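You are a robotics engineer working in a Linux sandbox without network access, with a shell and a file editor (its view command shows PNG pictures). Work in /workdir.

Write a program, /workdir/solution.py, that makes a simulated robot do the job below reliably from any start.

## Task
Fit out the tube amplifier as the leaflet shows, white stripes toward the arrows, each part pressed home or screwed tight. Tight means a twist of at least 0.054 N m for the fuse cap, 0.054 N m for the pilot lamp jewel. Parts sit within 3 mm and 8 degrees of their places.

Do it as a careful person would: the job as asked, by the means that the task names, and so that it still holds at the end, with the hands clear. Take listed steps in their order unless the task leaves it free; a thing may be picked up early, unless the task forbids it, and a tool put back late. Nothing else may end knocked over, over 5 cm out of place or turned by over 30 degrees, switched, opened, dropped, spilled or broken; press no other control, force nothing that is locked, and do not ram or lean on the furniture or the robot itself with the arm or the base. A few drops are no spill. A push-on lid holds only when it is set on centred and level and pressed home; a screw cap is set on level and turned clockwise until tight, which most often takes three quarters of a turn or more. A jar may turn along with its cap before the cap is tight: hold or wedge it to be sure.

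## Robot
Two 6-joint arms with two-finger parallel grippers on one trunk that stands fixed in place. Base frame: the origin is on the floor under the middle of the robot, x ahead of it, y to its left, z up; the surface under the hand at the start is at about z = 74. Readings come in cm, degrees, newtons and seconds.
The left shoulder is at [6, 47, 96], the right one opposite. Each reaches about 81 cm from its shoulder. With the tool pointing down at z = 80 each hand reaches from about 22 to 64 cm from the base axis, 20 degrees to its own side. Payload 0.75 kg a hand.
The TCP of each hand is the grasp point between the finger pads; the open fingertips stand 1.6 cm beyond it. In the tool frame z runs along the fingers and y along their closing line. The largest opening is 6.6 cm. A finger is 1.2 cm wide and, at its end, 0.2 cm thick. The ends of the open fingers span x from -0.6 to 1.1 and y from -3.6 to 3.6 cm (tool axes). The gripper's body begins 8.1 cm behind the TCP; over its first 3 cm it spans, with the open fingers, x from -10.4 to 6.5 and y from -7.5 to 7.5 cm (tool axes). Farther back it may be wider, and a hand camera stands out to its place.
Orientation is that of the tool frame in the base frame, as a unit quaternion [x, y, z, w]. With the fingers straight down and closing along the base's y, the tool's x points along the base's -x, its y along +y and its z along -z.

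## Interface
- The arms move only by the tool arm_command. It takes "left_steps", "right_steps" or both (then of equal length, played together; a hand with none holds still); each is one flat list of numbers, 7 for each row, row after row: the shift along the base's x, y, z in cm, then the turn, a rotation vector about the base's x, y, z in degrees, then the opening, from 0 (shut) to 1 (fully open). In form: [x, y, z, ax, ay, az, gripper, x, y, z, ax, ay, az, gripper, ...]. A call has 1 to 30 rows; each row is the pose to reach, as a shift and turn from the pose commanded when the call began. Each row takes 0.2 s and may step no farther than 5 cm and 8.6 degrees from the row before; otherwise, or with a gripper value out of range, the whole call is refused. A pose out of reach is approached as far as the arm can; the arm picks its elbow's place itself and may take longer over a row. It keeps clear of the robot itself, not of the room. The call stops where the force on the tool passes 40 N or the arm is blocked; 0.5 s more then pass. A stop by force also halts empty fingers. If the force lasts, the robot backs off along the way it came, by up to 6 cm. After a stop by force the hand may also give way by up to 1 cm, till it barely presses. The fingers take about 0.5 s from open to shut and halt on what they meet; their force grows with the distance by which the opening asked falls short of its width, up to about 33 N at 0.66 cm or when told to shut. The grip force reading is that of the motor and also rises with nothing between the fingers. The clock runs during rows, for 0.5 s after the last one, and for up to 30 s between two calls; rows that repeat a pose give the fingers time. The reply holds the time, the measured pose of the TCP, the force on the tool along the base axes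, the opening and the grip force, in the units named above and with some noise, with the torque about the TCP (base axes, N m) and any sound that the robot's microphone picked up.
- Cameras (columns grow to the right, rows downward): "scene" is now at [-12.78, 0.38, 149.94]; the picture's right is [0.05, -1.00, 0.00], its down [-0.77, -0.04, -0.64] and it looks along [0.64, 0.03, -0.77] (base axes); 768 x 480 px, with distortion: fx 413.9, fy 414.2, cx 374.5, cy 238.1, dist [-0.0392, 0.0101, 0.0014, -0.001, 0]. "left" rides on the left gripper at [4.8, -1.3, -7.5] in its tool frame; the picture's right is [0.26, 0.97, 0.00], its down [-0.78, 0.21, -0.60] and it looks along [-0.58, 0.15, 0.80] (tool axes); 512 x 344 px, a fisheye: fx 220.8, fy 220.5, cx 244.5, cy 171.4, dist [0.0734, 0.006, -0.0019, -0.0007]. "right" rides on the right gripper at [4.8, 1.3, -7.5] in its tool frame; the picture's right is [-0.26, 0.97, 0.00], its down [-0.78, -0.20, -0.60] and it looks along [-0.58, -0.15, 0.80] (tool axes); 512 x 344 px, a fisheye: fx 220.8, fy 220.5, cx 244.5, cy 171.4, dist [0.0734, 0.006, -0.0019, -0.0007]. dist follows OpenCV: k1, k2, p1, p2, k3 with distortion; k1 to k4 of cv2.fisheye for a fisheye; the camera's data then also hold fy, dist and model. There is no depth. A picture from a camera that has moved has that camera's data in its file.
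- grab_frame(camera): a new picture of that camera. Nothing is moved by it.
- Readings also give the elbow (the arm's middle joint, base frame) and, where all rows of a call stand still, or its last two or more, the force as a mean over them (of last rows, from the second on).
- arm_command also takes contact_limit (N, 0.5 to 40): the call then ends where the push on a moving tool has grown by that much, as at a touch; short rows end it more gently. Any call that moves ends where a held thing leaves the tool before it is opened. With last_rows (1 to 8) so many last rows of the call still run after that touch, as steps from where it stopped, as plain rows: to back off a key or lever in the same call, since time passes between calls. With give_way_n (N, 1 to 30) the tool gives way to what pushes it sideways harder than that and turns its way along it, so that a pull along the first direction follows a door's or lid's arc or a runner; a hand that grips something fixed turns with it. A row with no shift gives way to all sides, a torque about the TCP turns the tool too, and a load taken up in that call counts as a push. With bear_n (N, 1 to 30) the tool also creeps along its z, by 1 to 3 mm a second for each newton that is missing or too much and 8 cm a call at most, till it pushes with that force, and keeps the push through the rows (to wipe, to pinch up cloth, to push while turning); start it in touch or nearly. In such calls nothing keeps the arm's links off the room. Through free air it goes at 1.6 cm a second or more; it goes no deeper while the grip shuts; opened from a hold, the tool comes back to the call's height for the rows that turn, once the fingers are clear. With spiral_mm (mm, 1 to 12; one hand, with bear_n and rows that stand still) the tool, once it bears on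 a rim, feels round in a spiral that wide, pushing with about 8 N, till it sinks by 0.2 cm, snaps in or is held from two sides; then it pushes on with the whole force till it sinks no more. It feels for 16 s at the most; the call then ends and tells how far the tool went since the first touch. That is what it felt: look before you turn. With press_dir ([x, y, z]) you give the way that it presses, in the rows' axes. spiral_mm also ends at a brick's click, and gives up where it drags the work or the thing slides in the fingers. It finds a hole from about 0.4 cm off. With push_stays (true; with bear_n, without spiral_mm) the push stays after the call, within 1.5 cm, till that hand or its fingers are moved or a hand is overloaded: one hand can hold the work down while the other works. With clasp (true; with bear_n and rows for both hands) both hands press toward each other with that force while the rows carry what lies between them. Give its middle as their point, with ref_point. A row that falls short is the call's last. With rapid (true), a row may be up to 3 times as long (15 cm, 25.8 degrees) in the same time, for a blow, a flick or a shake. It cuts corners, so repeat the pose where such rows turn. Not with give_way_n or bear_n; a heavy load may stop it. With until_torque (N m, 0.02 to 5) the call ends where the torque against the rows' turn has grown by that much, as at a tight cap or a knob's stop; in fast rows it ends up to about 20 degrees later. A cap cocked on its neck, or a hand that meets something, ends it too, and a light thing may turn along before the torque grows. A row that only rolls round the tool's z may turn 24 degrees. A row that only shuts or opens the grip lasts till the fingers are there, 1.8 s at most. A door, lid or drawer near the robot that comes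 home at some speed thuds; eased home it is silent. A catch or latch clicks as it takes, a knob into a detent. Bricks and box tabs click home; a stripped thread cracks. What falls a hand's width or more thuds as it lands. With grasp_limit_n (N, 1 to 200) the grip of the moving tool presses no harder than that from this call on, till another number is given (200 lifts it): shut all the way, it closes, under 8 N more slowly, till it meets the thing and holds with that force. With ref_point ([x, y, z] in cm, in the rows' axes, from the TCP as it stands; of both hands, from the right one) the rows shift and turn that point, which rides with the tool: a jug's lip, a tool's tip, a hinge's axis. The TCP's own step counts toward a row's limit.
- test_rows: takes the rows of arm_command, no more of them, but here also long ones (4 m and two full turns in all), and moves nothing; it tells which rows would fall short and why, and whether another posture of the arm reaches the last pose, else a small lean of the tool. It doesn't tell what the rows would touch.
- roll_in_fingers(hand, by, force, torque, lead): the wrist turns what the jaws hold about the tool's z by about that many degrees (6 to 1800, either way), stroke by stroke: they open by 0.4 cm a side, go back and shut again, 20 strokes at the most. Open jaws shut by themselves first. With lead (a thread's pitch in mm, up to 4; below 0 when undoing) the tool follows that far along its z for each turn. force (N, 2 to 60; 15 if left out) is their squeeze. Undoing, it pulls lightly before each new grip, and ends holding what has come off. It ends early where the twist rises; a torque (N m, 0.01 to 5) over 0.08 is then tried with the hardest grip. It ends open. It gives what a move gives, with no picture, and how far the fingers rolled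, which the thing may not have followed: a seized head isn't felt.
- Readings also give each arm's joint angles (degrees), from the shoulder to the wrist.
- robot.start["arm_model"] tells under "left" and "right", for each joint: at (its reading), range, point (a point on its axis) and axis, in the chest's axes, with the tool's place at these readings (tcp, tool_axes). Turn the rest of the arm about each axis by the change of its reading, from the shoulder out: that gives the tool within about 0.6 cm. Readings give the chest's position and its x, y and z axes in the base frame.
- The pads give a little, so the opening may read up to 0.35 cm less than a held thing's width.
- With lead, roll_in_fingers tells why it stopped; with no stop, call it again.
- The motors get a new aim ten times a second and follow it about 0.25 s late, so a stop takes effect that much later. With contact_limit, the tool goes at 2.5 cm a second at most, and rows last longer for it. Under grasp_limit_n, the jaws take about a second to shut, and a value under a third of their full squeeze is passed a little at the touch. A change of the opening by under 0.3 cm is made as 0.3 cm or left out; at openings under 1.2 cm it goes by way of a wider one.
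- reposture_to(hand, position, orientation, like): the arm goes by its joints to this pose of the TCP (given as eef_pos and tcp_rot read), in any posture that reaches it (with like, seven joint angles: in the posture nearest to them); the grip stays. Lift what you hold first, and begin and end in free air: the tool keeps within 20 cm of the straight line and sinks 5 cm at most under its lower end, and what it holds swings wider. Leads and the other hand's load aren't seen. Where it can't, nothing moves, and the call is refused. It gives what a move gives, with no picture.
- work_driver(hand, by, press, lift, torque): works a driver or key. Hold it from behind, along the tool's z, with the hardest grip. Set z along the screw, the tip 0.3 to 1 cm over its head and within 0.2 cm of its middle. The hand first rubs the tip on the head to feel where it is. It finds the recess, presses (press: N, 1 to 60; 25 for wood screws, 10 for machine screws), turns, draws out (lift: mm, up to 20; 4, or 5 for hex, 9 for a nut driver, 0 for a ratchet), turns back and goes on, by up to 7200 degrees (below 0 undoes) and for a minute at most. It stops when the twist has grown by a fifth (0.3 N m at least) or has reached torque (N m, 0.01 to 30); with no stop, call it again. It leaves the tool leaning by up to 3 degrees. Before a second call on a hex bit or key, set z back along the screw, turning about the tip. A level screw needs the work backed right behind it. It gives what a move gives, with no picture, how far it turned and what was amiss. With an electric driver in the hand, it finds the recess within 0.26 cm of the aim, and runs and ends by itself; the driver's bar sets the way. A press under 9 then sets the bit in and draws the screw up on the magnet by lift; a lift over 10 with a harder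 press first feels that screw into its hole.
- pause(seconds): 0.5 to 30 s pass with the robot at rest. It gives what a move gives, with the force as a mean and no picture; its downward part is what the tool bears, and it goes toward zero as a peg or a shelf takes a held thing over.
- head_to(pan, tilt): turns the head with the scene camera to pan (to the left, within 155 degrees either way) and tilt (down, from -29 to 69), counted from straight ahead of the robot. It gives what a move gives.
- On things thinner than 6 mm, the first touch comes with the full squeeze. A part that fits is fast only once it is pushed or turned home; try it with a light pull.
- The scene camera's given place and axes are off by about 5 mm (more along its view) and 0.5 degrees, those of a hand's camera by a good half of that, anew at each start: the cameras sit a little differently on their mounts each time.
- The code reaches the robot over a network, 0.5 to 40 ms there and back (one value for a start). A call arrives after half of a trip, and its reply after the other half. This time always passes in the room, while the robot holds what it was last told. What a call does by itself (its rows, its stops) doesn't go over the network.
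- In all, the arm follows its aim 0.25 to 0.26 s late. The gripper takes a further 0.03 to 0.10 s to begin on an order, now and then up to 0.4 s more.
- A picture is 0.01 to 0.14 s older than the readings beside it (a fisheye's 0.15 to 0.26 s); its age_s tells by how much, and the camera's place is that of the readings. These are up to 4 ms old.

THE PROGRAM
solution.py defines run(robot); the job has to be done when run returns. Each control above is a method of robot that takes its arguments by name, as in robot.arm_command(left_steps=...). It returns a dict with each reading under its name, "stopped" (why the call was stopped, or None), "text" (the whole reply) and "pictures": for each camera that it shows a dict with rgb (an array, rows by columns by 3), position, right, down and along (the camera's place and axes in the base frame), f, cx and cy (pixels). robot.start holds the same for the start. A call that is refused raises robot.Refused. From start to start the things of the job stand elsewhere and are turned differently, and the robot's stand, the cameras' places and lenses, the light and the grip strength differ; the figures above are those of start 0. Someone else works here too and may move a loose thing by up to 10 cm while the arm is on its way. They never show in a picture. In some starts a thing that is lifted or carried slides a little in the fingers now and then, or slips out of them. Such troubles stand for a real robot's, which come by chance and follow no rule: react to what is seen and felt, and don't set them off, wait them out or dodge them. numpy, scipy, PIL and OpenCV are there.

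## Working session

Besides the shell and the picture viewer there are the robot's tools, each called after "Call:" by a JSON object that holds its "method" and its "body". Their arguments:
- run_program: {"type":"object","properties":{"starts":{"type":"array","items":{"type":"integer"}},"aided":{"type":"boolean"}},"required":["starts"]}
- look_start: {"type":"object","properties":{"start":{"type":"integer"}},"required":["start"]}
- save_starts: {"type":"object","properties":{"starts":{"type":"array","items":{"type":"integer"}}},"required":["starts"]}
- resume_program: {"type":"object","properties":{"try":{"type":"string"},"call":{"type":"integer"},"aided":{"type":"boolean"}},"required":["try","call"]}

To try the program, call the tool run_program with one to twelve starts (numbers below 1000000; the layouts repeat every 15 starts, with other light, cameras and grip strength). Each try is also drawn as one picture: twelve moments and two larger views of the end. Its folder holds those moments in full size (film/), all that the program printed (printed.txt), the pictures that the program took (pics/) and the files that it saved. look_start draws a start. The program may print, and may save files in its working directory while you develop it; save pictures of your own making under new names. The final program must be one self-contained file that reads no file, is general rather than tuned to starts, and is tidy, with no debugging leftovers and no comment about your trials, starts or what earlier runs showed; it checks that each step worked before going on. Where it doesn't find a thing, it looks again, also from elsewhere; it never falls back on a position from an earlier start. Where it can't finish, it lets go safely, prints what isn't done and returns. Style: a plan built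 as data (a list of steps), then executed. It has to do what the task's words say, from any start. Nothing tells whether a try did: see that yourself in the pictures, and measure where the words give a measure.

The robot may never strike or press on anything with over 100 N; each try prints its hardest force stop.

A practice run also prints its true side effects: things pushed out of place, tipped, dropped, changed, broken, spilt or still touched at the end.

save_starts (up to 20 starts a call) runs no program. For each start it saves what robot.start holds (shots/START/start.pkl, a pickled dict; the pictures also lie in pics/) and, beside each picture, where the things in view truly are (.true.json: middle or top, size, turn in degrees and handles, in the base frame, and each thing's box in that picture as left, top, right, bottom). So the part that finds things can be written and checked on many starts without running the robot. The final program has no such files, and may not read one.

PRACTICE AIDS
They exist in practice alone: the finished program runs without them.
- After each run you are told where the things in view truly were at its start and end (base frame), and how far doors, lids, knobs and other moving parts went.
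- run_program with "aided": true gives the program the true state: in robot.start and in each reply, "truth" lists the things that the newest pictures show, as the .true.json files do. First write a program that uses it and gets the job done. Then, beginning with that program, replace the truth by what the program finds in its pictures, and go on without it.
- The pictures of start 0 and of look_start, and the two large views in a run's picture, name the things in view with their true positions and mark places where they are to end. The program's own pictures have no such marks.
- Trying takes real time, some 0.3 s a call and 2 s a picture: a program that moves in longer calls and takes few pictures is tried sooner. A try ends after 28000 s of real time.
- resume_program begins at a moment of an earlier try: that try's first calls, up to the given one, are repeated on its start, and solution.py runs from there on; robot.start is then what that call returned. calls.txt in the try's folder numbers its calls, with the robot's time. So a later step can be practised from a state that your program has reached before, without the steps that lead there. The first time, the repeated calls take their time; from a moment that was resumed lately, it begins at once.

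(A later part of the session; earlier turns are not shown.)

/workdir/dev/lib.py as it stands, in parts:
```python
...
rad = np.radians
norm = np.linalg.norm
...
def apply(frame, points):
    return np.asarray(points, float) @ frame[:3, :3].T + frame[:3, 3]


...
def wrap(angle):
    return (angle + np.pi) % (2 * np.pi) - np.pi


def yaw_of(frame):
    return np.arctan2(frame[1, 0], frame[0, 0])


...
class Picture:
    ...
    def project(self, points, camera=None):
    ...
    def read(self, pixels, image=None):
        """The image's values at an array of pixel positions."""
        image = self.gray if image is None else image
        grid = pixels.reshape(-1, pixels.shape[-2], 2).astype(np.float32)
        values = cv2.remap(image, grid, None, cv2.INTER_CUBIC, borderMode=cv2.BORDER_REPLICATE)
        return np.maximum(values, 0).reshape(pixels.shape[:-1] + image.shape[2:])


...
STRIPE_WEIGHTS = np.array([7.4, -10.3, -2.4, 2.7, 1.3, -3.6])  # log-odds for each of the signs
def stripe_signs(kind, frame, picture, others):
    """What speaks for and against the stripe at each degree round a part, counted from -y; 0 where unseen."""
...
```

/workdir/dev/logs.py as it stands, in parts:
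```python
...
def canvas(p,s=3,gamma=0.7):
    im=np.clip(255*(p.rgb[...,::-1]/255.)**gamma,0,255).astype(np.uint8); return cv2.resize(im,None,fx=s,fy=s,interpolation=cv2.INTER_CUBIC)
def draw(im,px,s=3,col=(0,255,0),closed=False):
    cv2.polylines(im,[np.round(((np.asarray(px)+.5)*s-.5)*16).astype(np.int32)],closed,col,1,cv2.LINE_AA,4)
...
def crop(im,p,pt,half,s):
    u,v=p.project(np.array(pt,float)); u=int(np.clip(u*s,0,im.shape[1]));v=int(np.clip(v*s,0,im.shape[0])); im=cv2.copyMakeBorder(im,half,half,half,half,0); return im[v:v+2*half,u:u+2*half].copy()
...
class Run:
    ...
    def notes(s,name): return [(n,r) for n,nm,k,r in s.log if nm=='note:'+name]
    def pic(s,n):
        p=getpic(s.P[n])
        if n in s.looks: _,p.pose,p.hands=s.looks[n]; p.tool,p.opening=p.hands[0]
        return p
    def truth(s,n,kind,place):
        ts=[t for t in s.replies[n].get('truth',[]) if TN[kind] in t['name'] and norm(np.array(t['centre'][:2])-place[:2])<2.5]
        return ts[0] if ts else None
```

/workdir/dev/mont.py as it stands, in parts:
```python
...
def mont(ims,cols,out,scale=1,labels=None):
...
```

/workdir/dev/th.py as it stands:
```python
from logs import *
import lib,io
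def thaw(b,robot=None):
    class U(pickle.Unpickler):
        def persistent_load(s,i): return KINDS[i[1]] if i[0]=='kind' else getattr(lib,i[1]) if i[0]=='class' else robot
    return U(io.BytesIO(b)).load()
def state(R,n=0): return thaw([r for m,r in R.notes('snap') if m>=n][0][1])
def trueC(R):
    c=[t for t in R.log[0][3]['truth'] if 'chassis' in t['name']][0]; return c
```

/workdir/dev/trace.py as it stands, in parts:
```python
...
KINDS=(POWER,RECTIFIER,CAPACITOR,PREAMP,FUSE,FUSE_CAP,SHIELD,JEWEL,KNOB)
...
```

View /workdir/v/a.png

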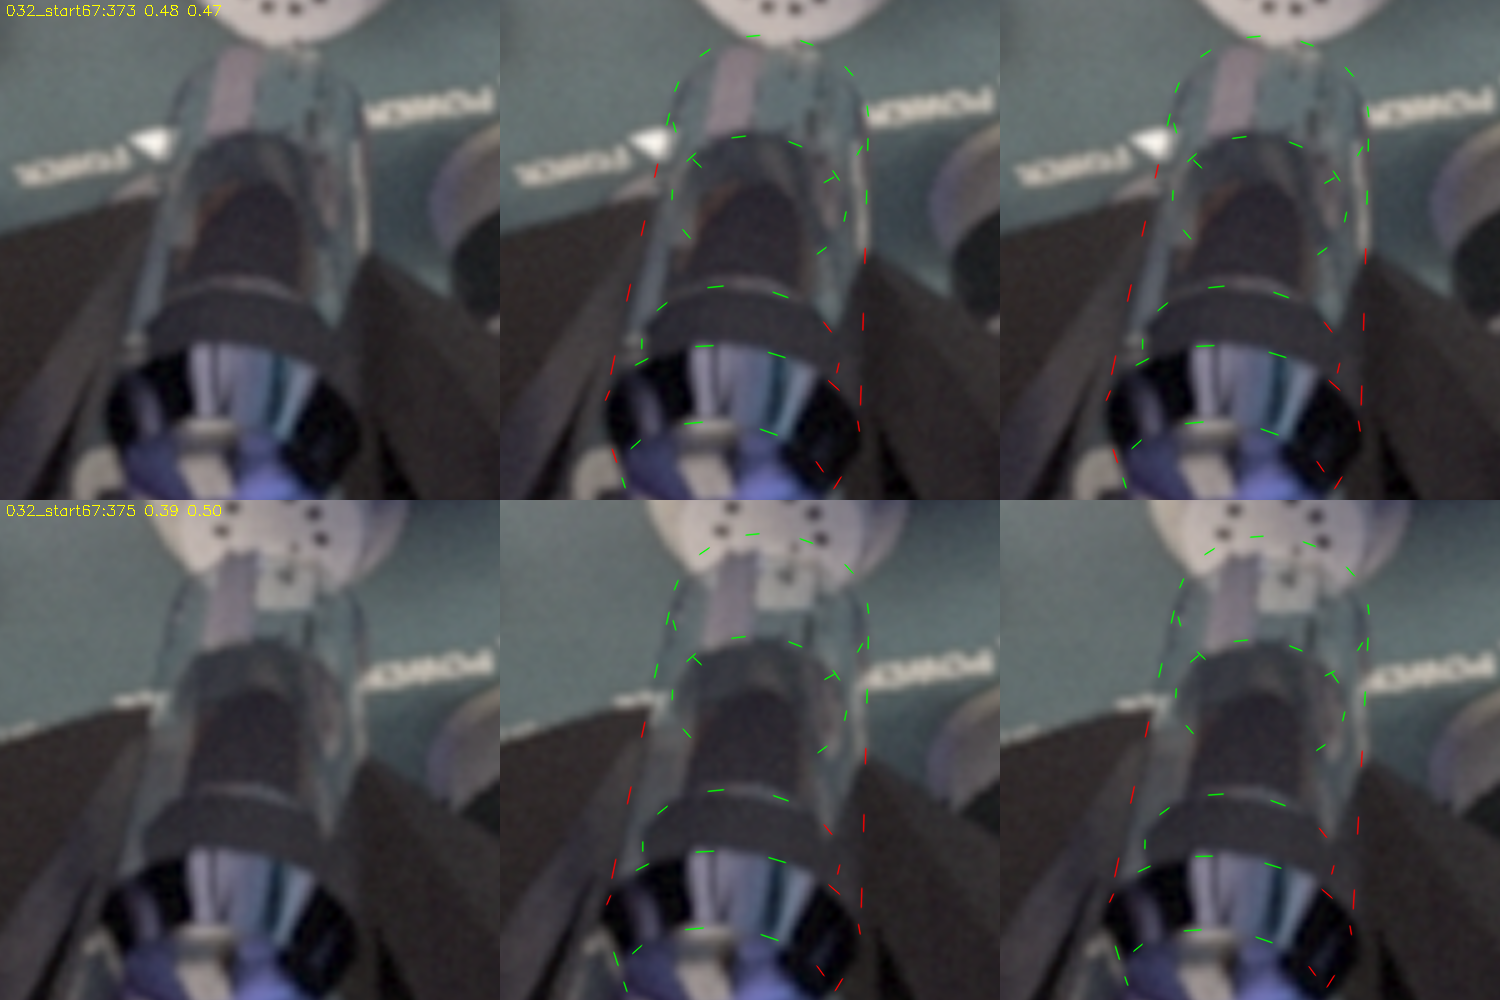

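```bash
cd /workdir/dev; cat > t45.py <<'E'
from th import *
import re
for d in sorted(glob.glob('/workdir/runs/02[7-9]_*')+glob.glob('/workdir/runs/03[0-2]_*')):
    R=Run(os.path.basename(d)); t=open(d+'/printed.txt').read()
    ns=[int(x) for x in re.findall(r'\[(\d+)\] ===== fuse \(',t)]
    if not ns: continue
    tr={n:[x for x in r.get('truth',[]) if 'glass fuse' in x['name']] for n,r in R.replies.items() if n>=ns[0]}
    tr={n:x[0] for n,x in tr.items() if x}
    seated=[x for x in tr.values() if abs(x['centre'][2]-81.2)<.06 and x['tilt']<3]
    if not seated: continue
    S=np.array(seated[-1]['centre'][:2]); out=[]; prev=None
    lows=[(int(m[1]),float(m[2])) for m in re.finditer(r'\[(\d+)\]  lower h (\S+)',t) if int(m[1])>ns[0]]
    views=[n for n,r in R.notes('view') if r[0]=='fuse']
    for n,h in lows:
        v=[x for x in views if x<n]
        if not v or n-v[-1]>16: continue
        seq=[(k,tr[k]) for k in range(v[-1],n+1) if k in tr and norm(np.array(tr[k]['centre'][:2])-S)<1.5]
        out.append('h%.1f: '%h+' '.join('(%d,%d|%d t%d)'%(*np.round(10*(np.array(x['centre'][:2])-S)),round(10*(x['foot_top_z'][0]-81.7)),x['tilt']) for k,x in seq if -.6<x['foot_top_z'][0]-81.7<.5))
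    print(R.name); [print('    ',o) for o in out]
E
python3 t45.py
```

```text
027_start61
     h-0.1: (2,2|1 t4) (2,2|0 t4) (0,0|-3 t5)
027_start63
     h0.7: (2,2|1 t8) (2,1|-4 t8)
027_start64
     h1.7: (1,1|3 t3) (3,1|3 t4) (4,2|1 t4) (4,2|1 t4) (4,2|1 t4)
     h0.6: (5,3|1 t4) (4,2|3 t4) (3,0|4 t6) (3,1|2 t6) (3,1|0 t6) (3,1|-1 t6)
027_start65
     h0.6: (3,-1|4 t7) (3,1|0 t7) (3,1|-1 t7) (3,0|-4 t7)
027_start69
     h-0.1: (-1,-1|0 t1) (-1,0|-4 t1)
027_start70
     h0.1: (0,-2|3 t1) (-1,-1|1 t1) (1,0|1 t1) (0,0|0 t1) (0,0|0 t1)
028_start60
     h1.4: (0,1|3 t5) (0,1|2 t5)
     h1.1: (-2,-1|1 t6) (-1,0|0 t5) (0,1|-1 t5)
     h0.0: (0,-1|1 t5) (1,1|-1 t5) (1,0|-4 t5)
030_start62
     h1.6: (-9,-1|3 t5) (-6,-1|3 t6) (-7,-1|1 t5) (-8,-1|1 t5) (-8,-1|1 t5)
     h0.1: (-5,0|4 t6) (-5,0|0 t6) (-5,1|-3 t6)
031_start60
     h0.1: (-1,0|0 t1) (-1,1|-5 t1)
032_start66
     h1.5: (2,0|4 t1) (2,0|3 t1) (2,0|0 t1) (1,0|0 t2) (1,0|0 t2)
     h1.5: (1,-1|0 t1) (1,-1|0 t1) (0,-1|-1 t1)
     h1.6: (3,1|4 t1) (3,-1|1 t1) (2,-1|1 t1) (3,-1|1 t1)
     h1.5: (1,-2|1 t1) (1,0|0 t1)
     h1.5: (0,0|4 t1) (0,0|1 t1) (0,0|1 t1) (1,0|0 t1)
     h1.6: (1,1|4 t1) (1,1|2 t1) (2,1|1 t2) (2,1|1 t2)
     h1.5: (2,-2|2 t1) (1,-1|0 t1) (1,0|0 t1)
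     h0.0: 
     h0.2: (0,-1|3 t0) (0,-1|0 t1) (0,-1|-4 t1) (0,-2|-5 t1)
032_start67
     h1.4: (1,0|2 t1) (1,1|0 t0) (1,1|0 t1) (1,1|-1 t3)
     h1.9: (1,0|4 t1)
     h0.1: (2,2|4 t2) (0,0|0 t3) (1,1|-2 t3) (1,1|-5 t3)
032_start68
     h0.0: (0,0|1 t1) (0,1|-1 t1) (0,1|-5 t1)
032_start71
     h1.6: (1,0|3 t1) (3,2|1 t1) (3,2|1 t1)
     h1.1: (2,-3|1 t11) (5,0|1 t10) (6,0|1 t10)
     h0.1: (0,-1|3 t1) (0,-1|-1 t1) (0,-1|-2 t1) (0,0|-5 t2) (0,0|-5 t2)
032_start72
     h-0.2: (2,2|4 t1) (1,2|1 t1) (1,1|-3 t2)
032_start73
     h1.6: (1,-1|0 t1) (2,0|0 t1) (2,1|0 t2)
     h-0.0: (1,1|1 t2) (1,1|0 t2)
032_start77
     h1.7: (2,0|2 t1) (3,3|3 t0) (3,2|1 t1) (3,2|1 t1) (3,3|1 t1)
     h1.5: (2,1|2 t2) (2,0|0 t2) (2,1|0 t2) (2,1|0 t2)
     h1.6: (3,1|3 t2) (3,2|1 t2) (3,2|1 t2) (3,2|1 t2)
     h1.6: (3,1|1 t0) (5,2|1 t1)
     h0.2: (1,1|-1 t2) (1,1|-4 t3)
```

```bash
cd /workdir/dev; sed -n '/^\[135\] =====/,/^fit:/p' ../runs/032_start77/printed.txt | grep "stripe" | tr '\n' ';'; cat > t46.py <<'E'
from th import *
ims=[]
for a in sys.argv[1:]:
    run,n=a.split(':'); R=Run(run); n=int(n)
    for m,(kn,frame,turn,oth) in R.notes('stripe'):
        if m!=n: continue
        k=KINDS[kn]; p=R.pic(n); t=R.truth(n,k,frame[:3,3])
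        if t is None: continue
        others=[NS(kind=KINDS[x],frame=f) for x,f in oth]
        S=stripe_signs(k,frame,p,others); o=S@STRIPE_WEIGHTS
        ty=np.degrees(wrap(rad(t['yaw'])-yaw_of(frame)))
        im=canvas(p,4); r,lo,hi=k.stripe
        for ang,col in ((ty,(0,255,0)),(np.argmax(o),(0,0,255))):
            a_=rad(ang-90); draw(im,p.project(apply(frame,[(r*np.cos(a_),r*np.sin(a_),z) for z in (lo-.5,lo-.2)])),4,col)
        im=crop(im,p,apply(frame,[0,0,2]),200,4); cv2.putText(im,'%s true %.0f:%.1f best %d:%.1f'%(a[-6:],ty,o[(int(ty)+np.arange(-3,4))%360].max(),np.argmax(o),o.max()),(5,15),0,.5,(0,255,255)); ims.append(im)
mont(ims,4,'/workdir/v/a.png')
E
python3 t46.py 032_start77:146 032_start77:148 032_start77:168 032_start68:110 032_start68:108; sed -n '/^\[95\] =====/,/END/p' ../runs/032_start68/printed.txt | grep "stripe\|choose\|END" | cut -c1-150 | tr '\n' ';'; cat t25.py
```

```text
[146]   stripe 0 turn 0 sure 4.1;[148]   stripe 23 turn 23 sure -0.2;[168]   stripe -1 turn -1 sure 4.7;[185]   stripe -0 turn 0 sure 4.0;[200]   stripe -0 turn 0 sure 3.4;[211]   stripe 1 turn 1 sure 6.0;[220]   stripe -1 turn -1 sure 5.8;[231]   stripe 0 turn 0 sure 6.9;[95] choose left [62.84 40.71 74.8 ] cost 0.0 h 6.5 lean 18 head -6 turn -46 sure 19.3 views 0 ;[105]   stripe -1 turn -1 sure 16.3;[107]   stripe -1 turn -1 sure 22.4;[117]   stripe -1 turn -1 sure 24.8;[134]  END fit 0.42 [-0.05  0.03  0.56] tilt 1.0 marks 25 TRUE d [ 0.03 -0.2   0.  ] yaw -5 tilt 0;from ds import *
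import pickle
from scipy.optimize import minimize
def train(D,cols,show=True):
    X=np.array([d.X[:,cols] for d in D]); a=np.arange(360); true=np.array([d.true for d in D]); T=abs((a-true[:,None]+180)%360-180)<=4
    def loss(w):
        E=np.exp(np.clip(X@w,-30,30)); return -np.mean(np.log(0.01/360+(E*T).sum(1)/9/E.sum(1)))+2e-4*w@w
    r=minimize(loss,np.zeros(len(cols))); report(D,np.eye(D[0].X.shape[1])[:,cols]@r.x,r.fun); return r.x
def report(D,w,l=0):
    s=np.array([d.X@w for d in D]); true=np.array([d.true for d in D]); top=s.max(1); err=(s.argmax(1)-true+180)%360-180; good=abs(err)<8
    vis=np.array([d.X[(round(d.true)+np.arange(-3,4))%360,-1].all() for d in D])
    print('loss %.3f'%l,w.round(1),'vis',vis.sum(),'top1',(good&vis).sum(),'true pct',np.percentile(top[good],[10,25,50,75]).round(1),'false',np.sort(top[~good])[-4:].round(1),'err %.1f sd %.1f'%(err[good].mean(),err[good].std()))
if __name__=='__main__':
    D=stripe_data(sys.argv[1:] or ['022_start45','022_start49','022_start55','022_start54'],[PREAMP,POWER,RECTIFIER,CAPACITOR])
    for d in D: d.X=stripe_signs(d.kind,d.frame,d.pic,d.others); d.true=np.degrees(wrap(d.yaw-yaw_of(d.frame))); d.pic=None; d.kind=d.kind.name; d.others=None
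    pickle.dump(D,open('/tmp/D3.pkl','wb'))
    for sel in (['preamp tube'],['power tube'],['rectifier'],['capacitor'],['power tube','rectifier','capacitor']):
        E=[d for d in D if d.kind in sel]; print(sel,len(E)); train(E,[0,1,2,3,5]); train(E,[0,1,2,3,4,5]); train(E,[4,5])
    w=train(D,[0,1,2,3,4,5])
    for k in ('preamp tube','power tube','rectifier','capacitor'): report([d for d in D if d.kind==k],w)
```

View /workdir/v/a.png

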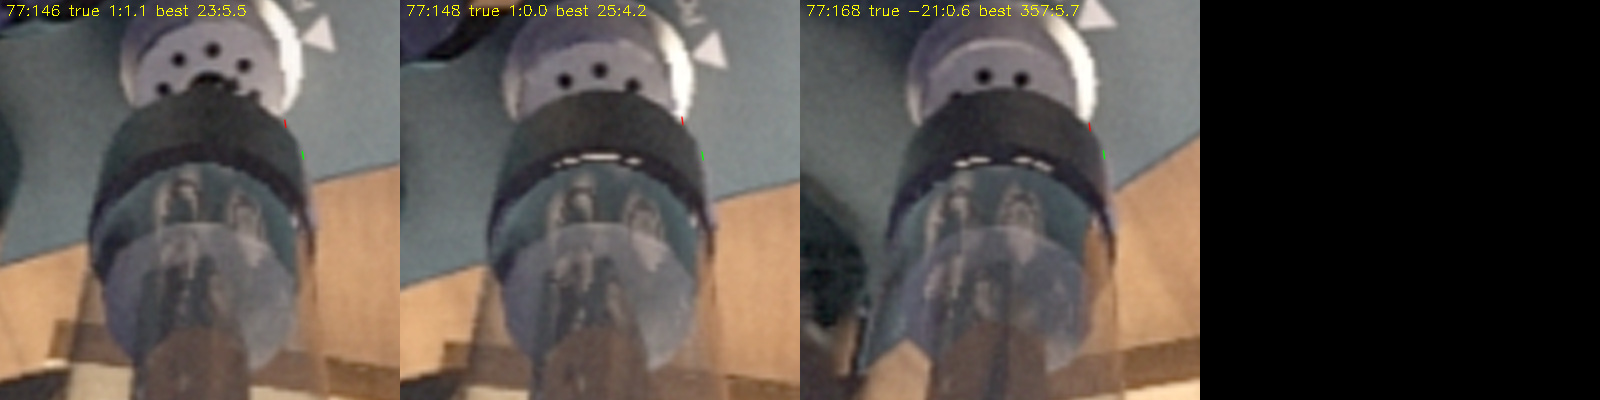

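```bash
cd /workdir; ls; wc -l src/*.py dev/*.py | tail -70; cat build.sh
```

```text
build.sh
dev
pics
runs
shots
solution.py
src
start0
v
    45 dev/e15.py
    41 dev/e16.py
    30 dev/e17.py
    25 dev/e2.py
    22 dev/e3.py
     5 dev/e30.py
    22 dev/e4.py
    17 dev/e5.py
    46 dev/e6.py
    25 dev/e7.py
    15 dev/e8.py
    12 dev/e9.py
     4 dev/go_on.py
    29 dev/harness.py
    24 dev/kin.py
  1828 dev/lib.py
    70 dev/logs.py
    11 dev/mont.py
    27 dev/mosaic.py
    15 dev/sh.py
    86 dev/shape.py
     1 dev/st.py
    12 dev/state.py
    24 dev/sum.py
    15 dev/sv.py
    18 dev/t1.py
    31 dev/t10.py
    22 dev/t11.py
    12 dev/t12.py
    31 dev/t13.py
    21 dev/t14.py
    41 dev/t15.py
     6 dev/t16.py
    23 dev/t17.py
    22 dev/t18.py
    13 dev/t19.py
    23 dev/t2.py
    11 dev/t20.py
     9 dev/t21.py
    13 dev/t22.py
    13 dev/t23.py
    25 dev/t24.py
    20 dev/t25.py
    22 dev/t3.py
    11 dev/t30.py
    15 dev/t31.py
    11 dev/t32.py
    19 dev/t33.py
    18 dev/t34.py
     9 dev/t35.py
    23 dev/t36.py
    16 dev/t37.py
     9 dev/t4.py
    50 dev/t40.py
    19 dev/t41.py
    20 dev/t42.py
    11 dev/t43.py
     7 dev/t44.py
    19 dev/t45.py
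    16 dev/t46.py
    22 dev/t5.py
     8 dev/t6.py
    18 dev/t7.py
    44 dev/t8.py
    13 dev/t9.py
     9 dev/th.py
    87 dev/trace.py
    30 dev/xlib.py
    31 dev/xlib2.py
  5642 total
#!/bin/bash
# usage: build.sh [experiment.py]  -> dev build ; build.sh final -> final
cd /workdir
if [ "$1" = final ]; then cat src/*.py > solution.py; else cat src/*.py "$@" dev/harness.py > solution.py; fi
cat src/*.py > dev/lib.py
python3 -c "import ast;ast.parse(open('solution.py').read())"
```

```bash
cd /workdir; cat src/10_base.py src/20_chassis.py
```

```text
"""Fit out the tube amplifier as its leaflet shows.

Lengths are in cm, angles in radians unless a name says otherwise. Poses are 4 x 4 matrices.
"""
import itertools
import re
from dataclasses import dataclass, field, replace

import cv2
import numpy as np
from scipy.ndimage import gaussian_filter, maximum_filter1d
from scipy.optimize import least_squares
from scipy.spatial import cKDTree
from scipy.spatial.transform import Rotation

rad = np.radians
norm = np.linalg.norm
UP = np.array([0.0, 0.0, 1.0])


class Trouble(Exception):
    """A step did not work out."""


# ---------------------------------------------------------------- geometry

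def rot_z(angle):
    c, s = np.cos(angle), np.sin(angle)
    return np.array([[c, -s, 0.0], [s, c, 0.0], [0.0, 0.0, 1.0]])


def rot_y(angle):
    c, s = np.cos(angle), np.sin(angle)
    return np.array([[c, 0.0, s], [0.0, 1.0, 0.0], [-s, 0.0, c]])


def rot_vec(vector):
    return cv2.Rodrigues(np.array(vector, float))[0]


def vec_of(matrix):
    return Rotation.from_matrix(matrix).as_rotvec()


def pose(place=(0, 0, 0), turn=None):
    result = np.eye(4)
    result[:3, 3] = place
    if turn is not None:
        result[:3, :3] = turn
    return result


def inverse(frame):
    return pose(-frame[:3, :3].T @ frame[:3, 3], frame[:3, :3].T)


def apply(frame, points):
    return np.asarray(points, float) @ frame[:3, :3].T + frame[:3, 3]


def nudged(frame, step):
    """The frame shifted by step[:3] and turned about its own origin by step[3:]."""
    return pose(frame[:3, 3] + step[:3], rot_vec(step[3:]) @ frame[:3, :3])


def difference(frame, origin):
    """The step that nudges origin into frame."""
    return np.r_[frame[:3, 3] - origin[:3, 3], vec_of(frame[:3, :3] @ origin[:3, :3].T)]


def raised(frame, height):
    return pose(frame[:3, 3] + height * UP, frame[:3, :3])


def wrap(angle):
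    return (angle + np.pi) % (2 * np.pi) - np.pi


def yaw_of(frame):
    return np.arctan2(frame[1, 0], frame[0, 0])


def tool_pose(place, heading, lean=0.0):
    """Fingers down, their tips swung out by lean toward heading; they close across the heading."""
    return pose(place, rot_z(heading) @ rot_y(np.pi - lean))


# ---------------------------------------------------------------- pictures

class Picture:
    """A camera's picture, with the best known pose of that camera (x right, y down, z along)."""

    def __init__(self, data):
        self.rgb = np.asarray(data["rgb"], np.float32)
        self.gray = self.rgb.mean(axis=2)
        self.focal = np.array([data["f"], data.get("fy", data["f"])])
        self.centre = np.array([data["cx"], data["cy"]])
        self.dist = np.array(data.get("dist", np.zeros(5)), float)
        self.fisheye = data.get("model") == "fisheye"
        axes = np.array([data["right"], data["down"], data["along"]], float).T
        self.pose = pose(data["position"], Rotation.from_matrix(axes).as_matrix())
        self.hands = []

    def project(self, points, camera=None):
        camera = self.pose if camera is None else camera
        local = (np.asarray(points, float) - camera[:3, 3]) @ camera[:3, :3]
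        k = self.dist
        if self.fisheye:
            radius = np.maximum(np.hypot(local[..., 0], local[..., 1]), 1e-9)
            angle = np.arctan2(radius, local[..., 2])
            a2 = np.minimum(angle * angle, 2.5)
            bent = angle * (1 + a2 * (k[0] + a2 * (k[1] + a2 * (k[2] + a2 * k[3]))))
            return local[..., :2] * (bent / radius)[..., None] * self.focal + self.centre
        depth = np.maximum(local[..., 2], 1e-3)
        x, y = local[..., 0] / depth, local[..., 1] / depth
        r2 = np.minimum(x * x + y * y, 4.0)
        radial = 1 + r2 * (k[0] + r2 * (k[1] + r2 * k[4]))
        bent = np.stack([x * radial + 2 * k[2] * x * y + k[3] * (r2 + 2 * x * x),
                         y * radial + 2 * k[3] * x * y + k[2] * (r2 + 2 * y * y)], -1)
        return bent * self.focal + self.centre

    def inside(self, pixels, margin=2):
        height, width = self.gray.shape
        u, v = pixels[..., 0], pixels[..., 1]
        within = (u > margin) & (u < width - 1 - margin) & (v > margin) & (v < height - 1 - margin)
        if self.fisheye:
            within &= np.hypot(u - width / 2, v - height / 2) < 0.485 * width
        return within

    def ray(self, pixel):
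        """The direction in which a pixel looks."""
        if self.fisheye:
            bent = (np.asarray(pixel) - self.centre) / self.focal
            angles = np.linspace(0, 1.5, 300)
            angle = np.interp(norm(bent), angles * np.polyval([*self.dist[3::-1], 1], angles ** 2), angles)
            return self.pose[:3, :3] @ np.r_[np.sin(angle) * bent / norm(bent), np.cos(angle)]
        flat = cv2.undistortPoints((np.array([[pixel]], float) - self.centre) / self.focal, np.eye(3), self.dist)
        return self.pose[:3, :3] @ np.r_[flat.ravel(), 1] / norm(np.r_[flat.ravel(), 1])

    def point_at(self, pixel, height):
        """The point at this height that a pixel shows."""
        ray = self.ray(pixel)
        return self.pose[:3, 3] + ray * (height - self.pose[2, 3]) / ray[2]

    def read(self, pixels, image=None):
        """The image's values at an array of pixel positions."""
        image = self.gray if image is None else image
        grid = pixels.reshape(-1, pixels.shape[-2], 2).astype(np.float32)
        values = cv2.remap(image, grid, None, cv2.INTER_CUBIC, borderMode=cv2.BORDER_REPLICATE)
        return np.maximum(values, 0).reshape(pixels.shape[:-1] + image.shape[2:])


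def summit(scores):
    """Where a score map peaks, as (column, row) from its middle, and how high; None at its border."""
    row, col = np.unravel_index(np.argmax(scores), scores.shape)
    if not (0 < row < scores.shape[0] - 1 and 0 < col < scores.shape[1] - 1):
        return None, 0.0
    fine = [(a - c) / (2 * (a - 2 * b + c) - 1e-9)
            for a, b, c in (scores[row, col - 1:col + 2], scores[row - 1:row + 2, col])]
    return np.array([col, row]) + fine - (np.array(scores.shape[::-1]) - 1) / 2, scores[row, col]


# ---------------------------------------------------------------- the chassis
# Its frame lies in the middle of the top plate: x to the right, y to the back, z up.

TABLE_Z = 74.0
PLATE_Z = TABLE_Z + 5.6
CHASSIS_HALF = (18.0, 11.5)
OCTALS = [(-14.5 + 5.8 * i, 1.0, 1.57) for i in range(6)] + [(12.2, -4.4, 1.57)]
NOVALS = [(x, -4.4, 1.0) for x in (-11.6, -5.8, 0.0)]
FUSE_HOLDER = (5.8, -4.4, 2.1)
SHAFTS = [(x, -8.8, 1.4) for x in (2.5, 8.5, 14.5)]
LAMP = (-15.0, -9.0, 1.1)
MARKS = ([("octal", place) for place in OCTALS] + [("noval", place) for place in NOVALS]
         + [("arrow", (x, y - 2.225, 0)) for x, y, _ in OCTALS]
         + [("arrow", (x, y - 2.03, 0)) for x, y, _ in NOVALS]
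         + [("dot", (x + 1.9 * np.sin(a), y + 1.9 * np.cos(a), 0))
            for x, y, _ in SHAFTS for a in rad(27 * np.arange(-5, 6))])
MARK_SCALE = 20


def mark_pattern(kind):
    """How a mark looks from above, at MARK_SCALE pixels a cm."""
    half = round(MARK_SCALE * {"octal": 1.15, "noval": 0.85, "arrow": 0.5, "dot": 0.35}[kind])
    size = 2 * half + 1
    line = (np.arange(4 * size) - (4 * size - 1) / 2) / (4 * MARK_SCALE)
    x, y = np.meshgrid(line, line)

    def holes(circle, radius, degrees):
        return np.any([np.hypot(x - circle * np.cos(a), y - circle * np.sin(a)) < radius
                       for a in rad(degrees)], axis=0)

    if kind == "octal":
        shade = np.where(np.hypot(x, y) < 1.55, 1.0, 0.4)
        shade[holes(0.87, 0.17, 22.5 + 45 * np.arange(8)) | (np.hypot(x, y) < 0.43)] = 0
        shade[(abs(x) < 0.13) & (y < 0) & (y > -0.55)] = 0
    elif kind == "noval":
        shade = np.where(np.hypot(x, y) < 1.15, 1.0, 0.5)
        shade[holes(0.6, 0.09, 36 * np.arange(1, 10) - 90)] = 0
    elif kind == "arrow":
        shade = (y > -0.3) & (abs(x) < 0.7 * (0.3 - y))
    else:
        shade = np.hypot(x, y) < 0.11
    return cv2.resize(shade.astype(np.float32), (size, size), interpolation=cv2.INTER_AREA)


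PATTERNS = {kind: mark_pattern(kind) for kind in ("octal", "noval", "arrow", "dot")}


def match_mark(picture, camera, kind, place, window):
    """How well a mark fits round its place, for a camera posed in the chassis frame; None if unseen."""
    pixels = picture.project(np.array(place) + np.array([[0, 0, 0], [0.1, 0, 0], [0, 0.1, 0]]), camera)
    sharpness = np.linalg.svd(10 * (pixels[1:] - pixels[0]))[1]
    if not picture.inside(pixels[0], 4) or sharpness[1] < (6.0 if kind in ("dot", "noval") else 2.0):
        return None
    pattern = cv2.GaussianBlur(PATTERNS[kind], (0, 0), 0.8 * MARK_SCALE / np.sqrt(sharpness.prod()),
                               borderType=cv2.BORDER_REPLICATE)
    half = len(pattern) // 2 + round(window * MARK_SCALE)
    line = np.arange(-half, half + 1) / MARK_SCALE
    x, y = np.meshgrid(line, line)
    patch = picture.read(picture.project(np.stack([x, y, 0 * x], -1) + place, camera))
    return cv2.matchTemplate(patch, pattern, cv2.TM_CCOEFF_NORMED)


def slide_onto_marks(picture, camera, window):
    """The camera pose shifted level so that the large marks fit best."""
    votes = np.zeros((2 * round(window * MARK_SCALE) + 1,) * 2, np.float32)
    for kind, place in MARKS:
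        scores = match_mark(picture, camera, kind, place, window) if kind in ("octal", "arrow") else None
        if scores is not None:
            slack = np.ones((1 + 2 * round(1.6 * window),) * 2)
            votes += cv2.dilate(np.clip(scores - 0.6, 0, 1), slack) * (2 if kind == "octal" else 1)
    shift, _ = summit(cv2.GaussianBlur(votes, (0, 0), 3))
    return camera if shift is None else nudged(camera, np.r_[-shift / MARK_SCALE, 0, 0, 0, 0])


@dataclass
class Fix:
    """A camera's pose in the chassis frame, as the marks in one picture give it."""
    camera: np.ndarray
    information: np.ndarray
    marks: int


def fix_on_chassis(picture, guess, spread, turn_spread, search=0.0, others=()):
    """Locate a camera by the marks on the chassis, from a guess that is good to about the spreads."""
    camera = slide_onto_marks(picture, guess, search) if search else guess
    guess = camera
    hidden = hidden_by(picture, apply(picture.pose @ inverse(guess), [place for _, place in MARKS]), others)
    prior = np.r_[[1 / spread] * 3, [1 / turn_spread] * 3]
    for window in (0.9, 0.5, 0.3, 0.25) if turn_spread > rad(1) else (0.4, 0.25):
        places, pixels, large = [], [], 0
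        for kind, place in itertools.compress(MARKS, ~hidden):
            if kind in ("noval", "dot") and window > 0.4:
                continue
            scores = match_mark(picture, camera, kind, place, window)
            shift, score = (None, 0) if scores is None else summit(scores)
            if score > (0.8 if kind == "dot" else 0.77):
                places.append(place)
                pixels.append(picture.project(place + np.r_[shift / MARK_SCALE, 0], camera))
                large += kind != "dot"
        if len(places) < 4 or large < 2:
            return None

        def misfit(step):
            seen = picture.project(places, nudged(guess, step)) - pixels
            return np.r_[seen.ravel() / 0.25, step * prior]

        fit = least_squares(misfit, difference(camera, guess), loss="soft_l1", x_scale=1 / prior)
        camera = nudged(guess, fit.x)
    good = norm(fit.fun[:-6].reshape(-1, 2), axis=1) < 3
    if good.sum() < max(4, 0.6 * len(good)):
        return None
    return Fix(camera, fit.jac.T @ fit.jac, int(good.sum()))


def plan_view(picture, height, corner, size, step):
    """The picture as it lies on a level plane; rows run along x, columns along y."""
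    x, y = np.meshgrid(*[corner[i] + step * np.arange(round(size[i] / step)) for i in (0, 1)], indexing="ij")
    return picture.read(picture.project(np.stack([x, y, height + 0 * x], -1)), picture.rgb)


def find_chassis(picture):
    """The chassis pose, from the pattern of its white sockets in the scene picture; None if unseen."""
    corner, step = np.array([20.0, -45.0]), 0.25
    light = np.log(plan_view(picture, PLATE_Z + 1.3, corner, (70, 90), step).min(axis=2) + 15)
    blobs = np.clip(cv2.GaussianBlur(light, (0, 0), 0.8 / step) - cv2.GaussianBlur(light, (0, 0), 2 / step), -1, 0.3)
    frame, score = best_placing([(blobs, place) for place in OCTALS + NOVALS], corner, step, rad(np.arange(0, 360, 2)))
    if score < 0.12:
        return None
    frame = raised(frame, PLATE_Z)
    fix = fix_on_chassis(picture, inverse(frame) @ picture.pose, 0.7, rad(1.1))
    if fix is None:
        return None
    found = picture.pose @ inverse(fix.camera)
    return pose([*picture.point_at(picture.project(found[:3, 3]), PLATE_Z)[:2], PLATE_Z], rot_z(yaw_of(found)))


def best_placing(members, corner, step, yaws):
    """The level pose at which a pattern of places, each with its own score map, has the best mean score."""
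    best = (None, -np.inf)
    for yaw in yaws:
        total = 0
        for scores, place in members:
            rows, columns = rot_z(yaw)[:2, :2] @ place[:2] / step
            total = total + cv2.warpAffine(scores, np.array([[1, 0, -columns], [0, 1, -rows]]), scores.shape[::-1])
        peak = np.unravel_index(np.argmax(total), total.shape)
        if total[peak] / len(members) > best[1]:
            best = pose([*(corner + step * np.array(peak)), 0], rot_z(yaw)), total[peak] / len(members)
    return best
```

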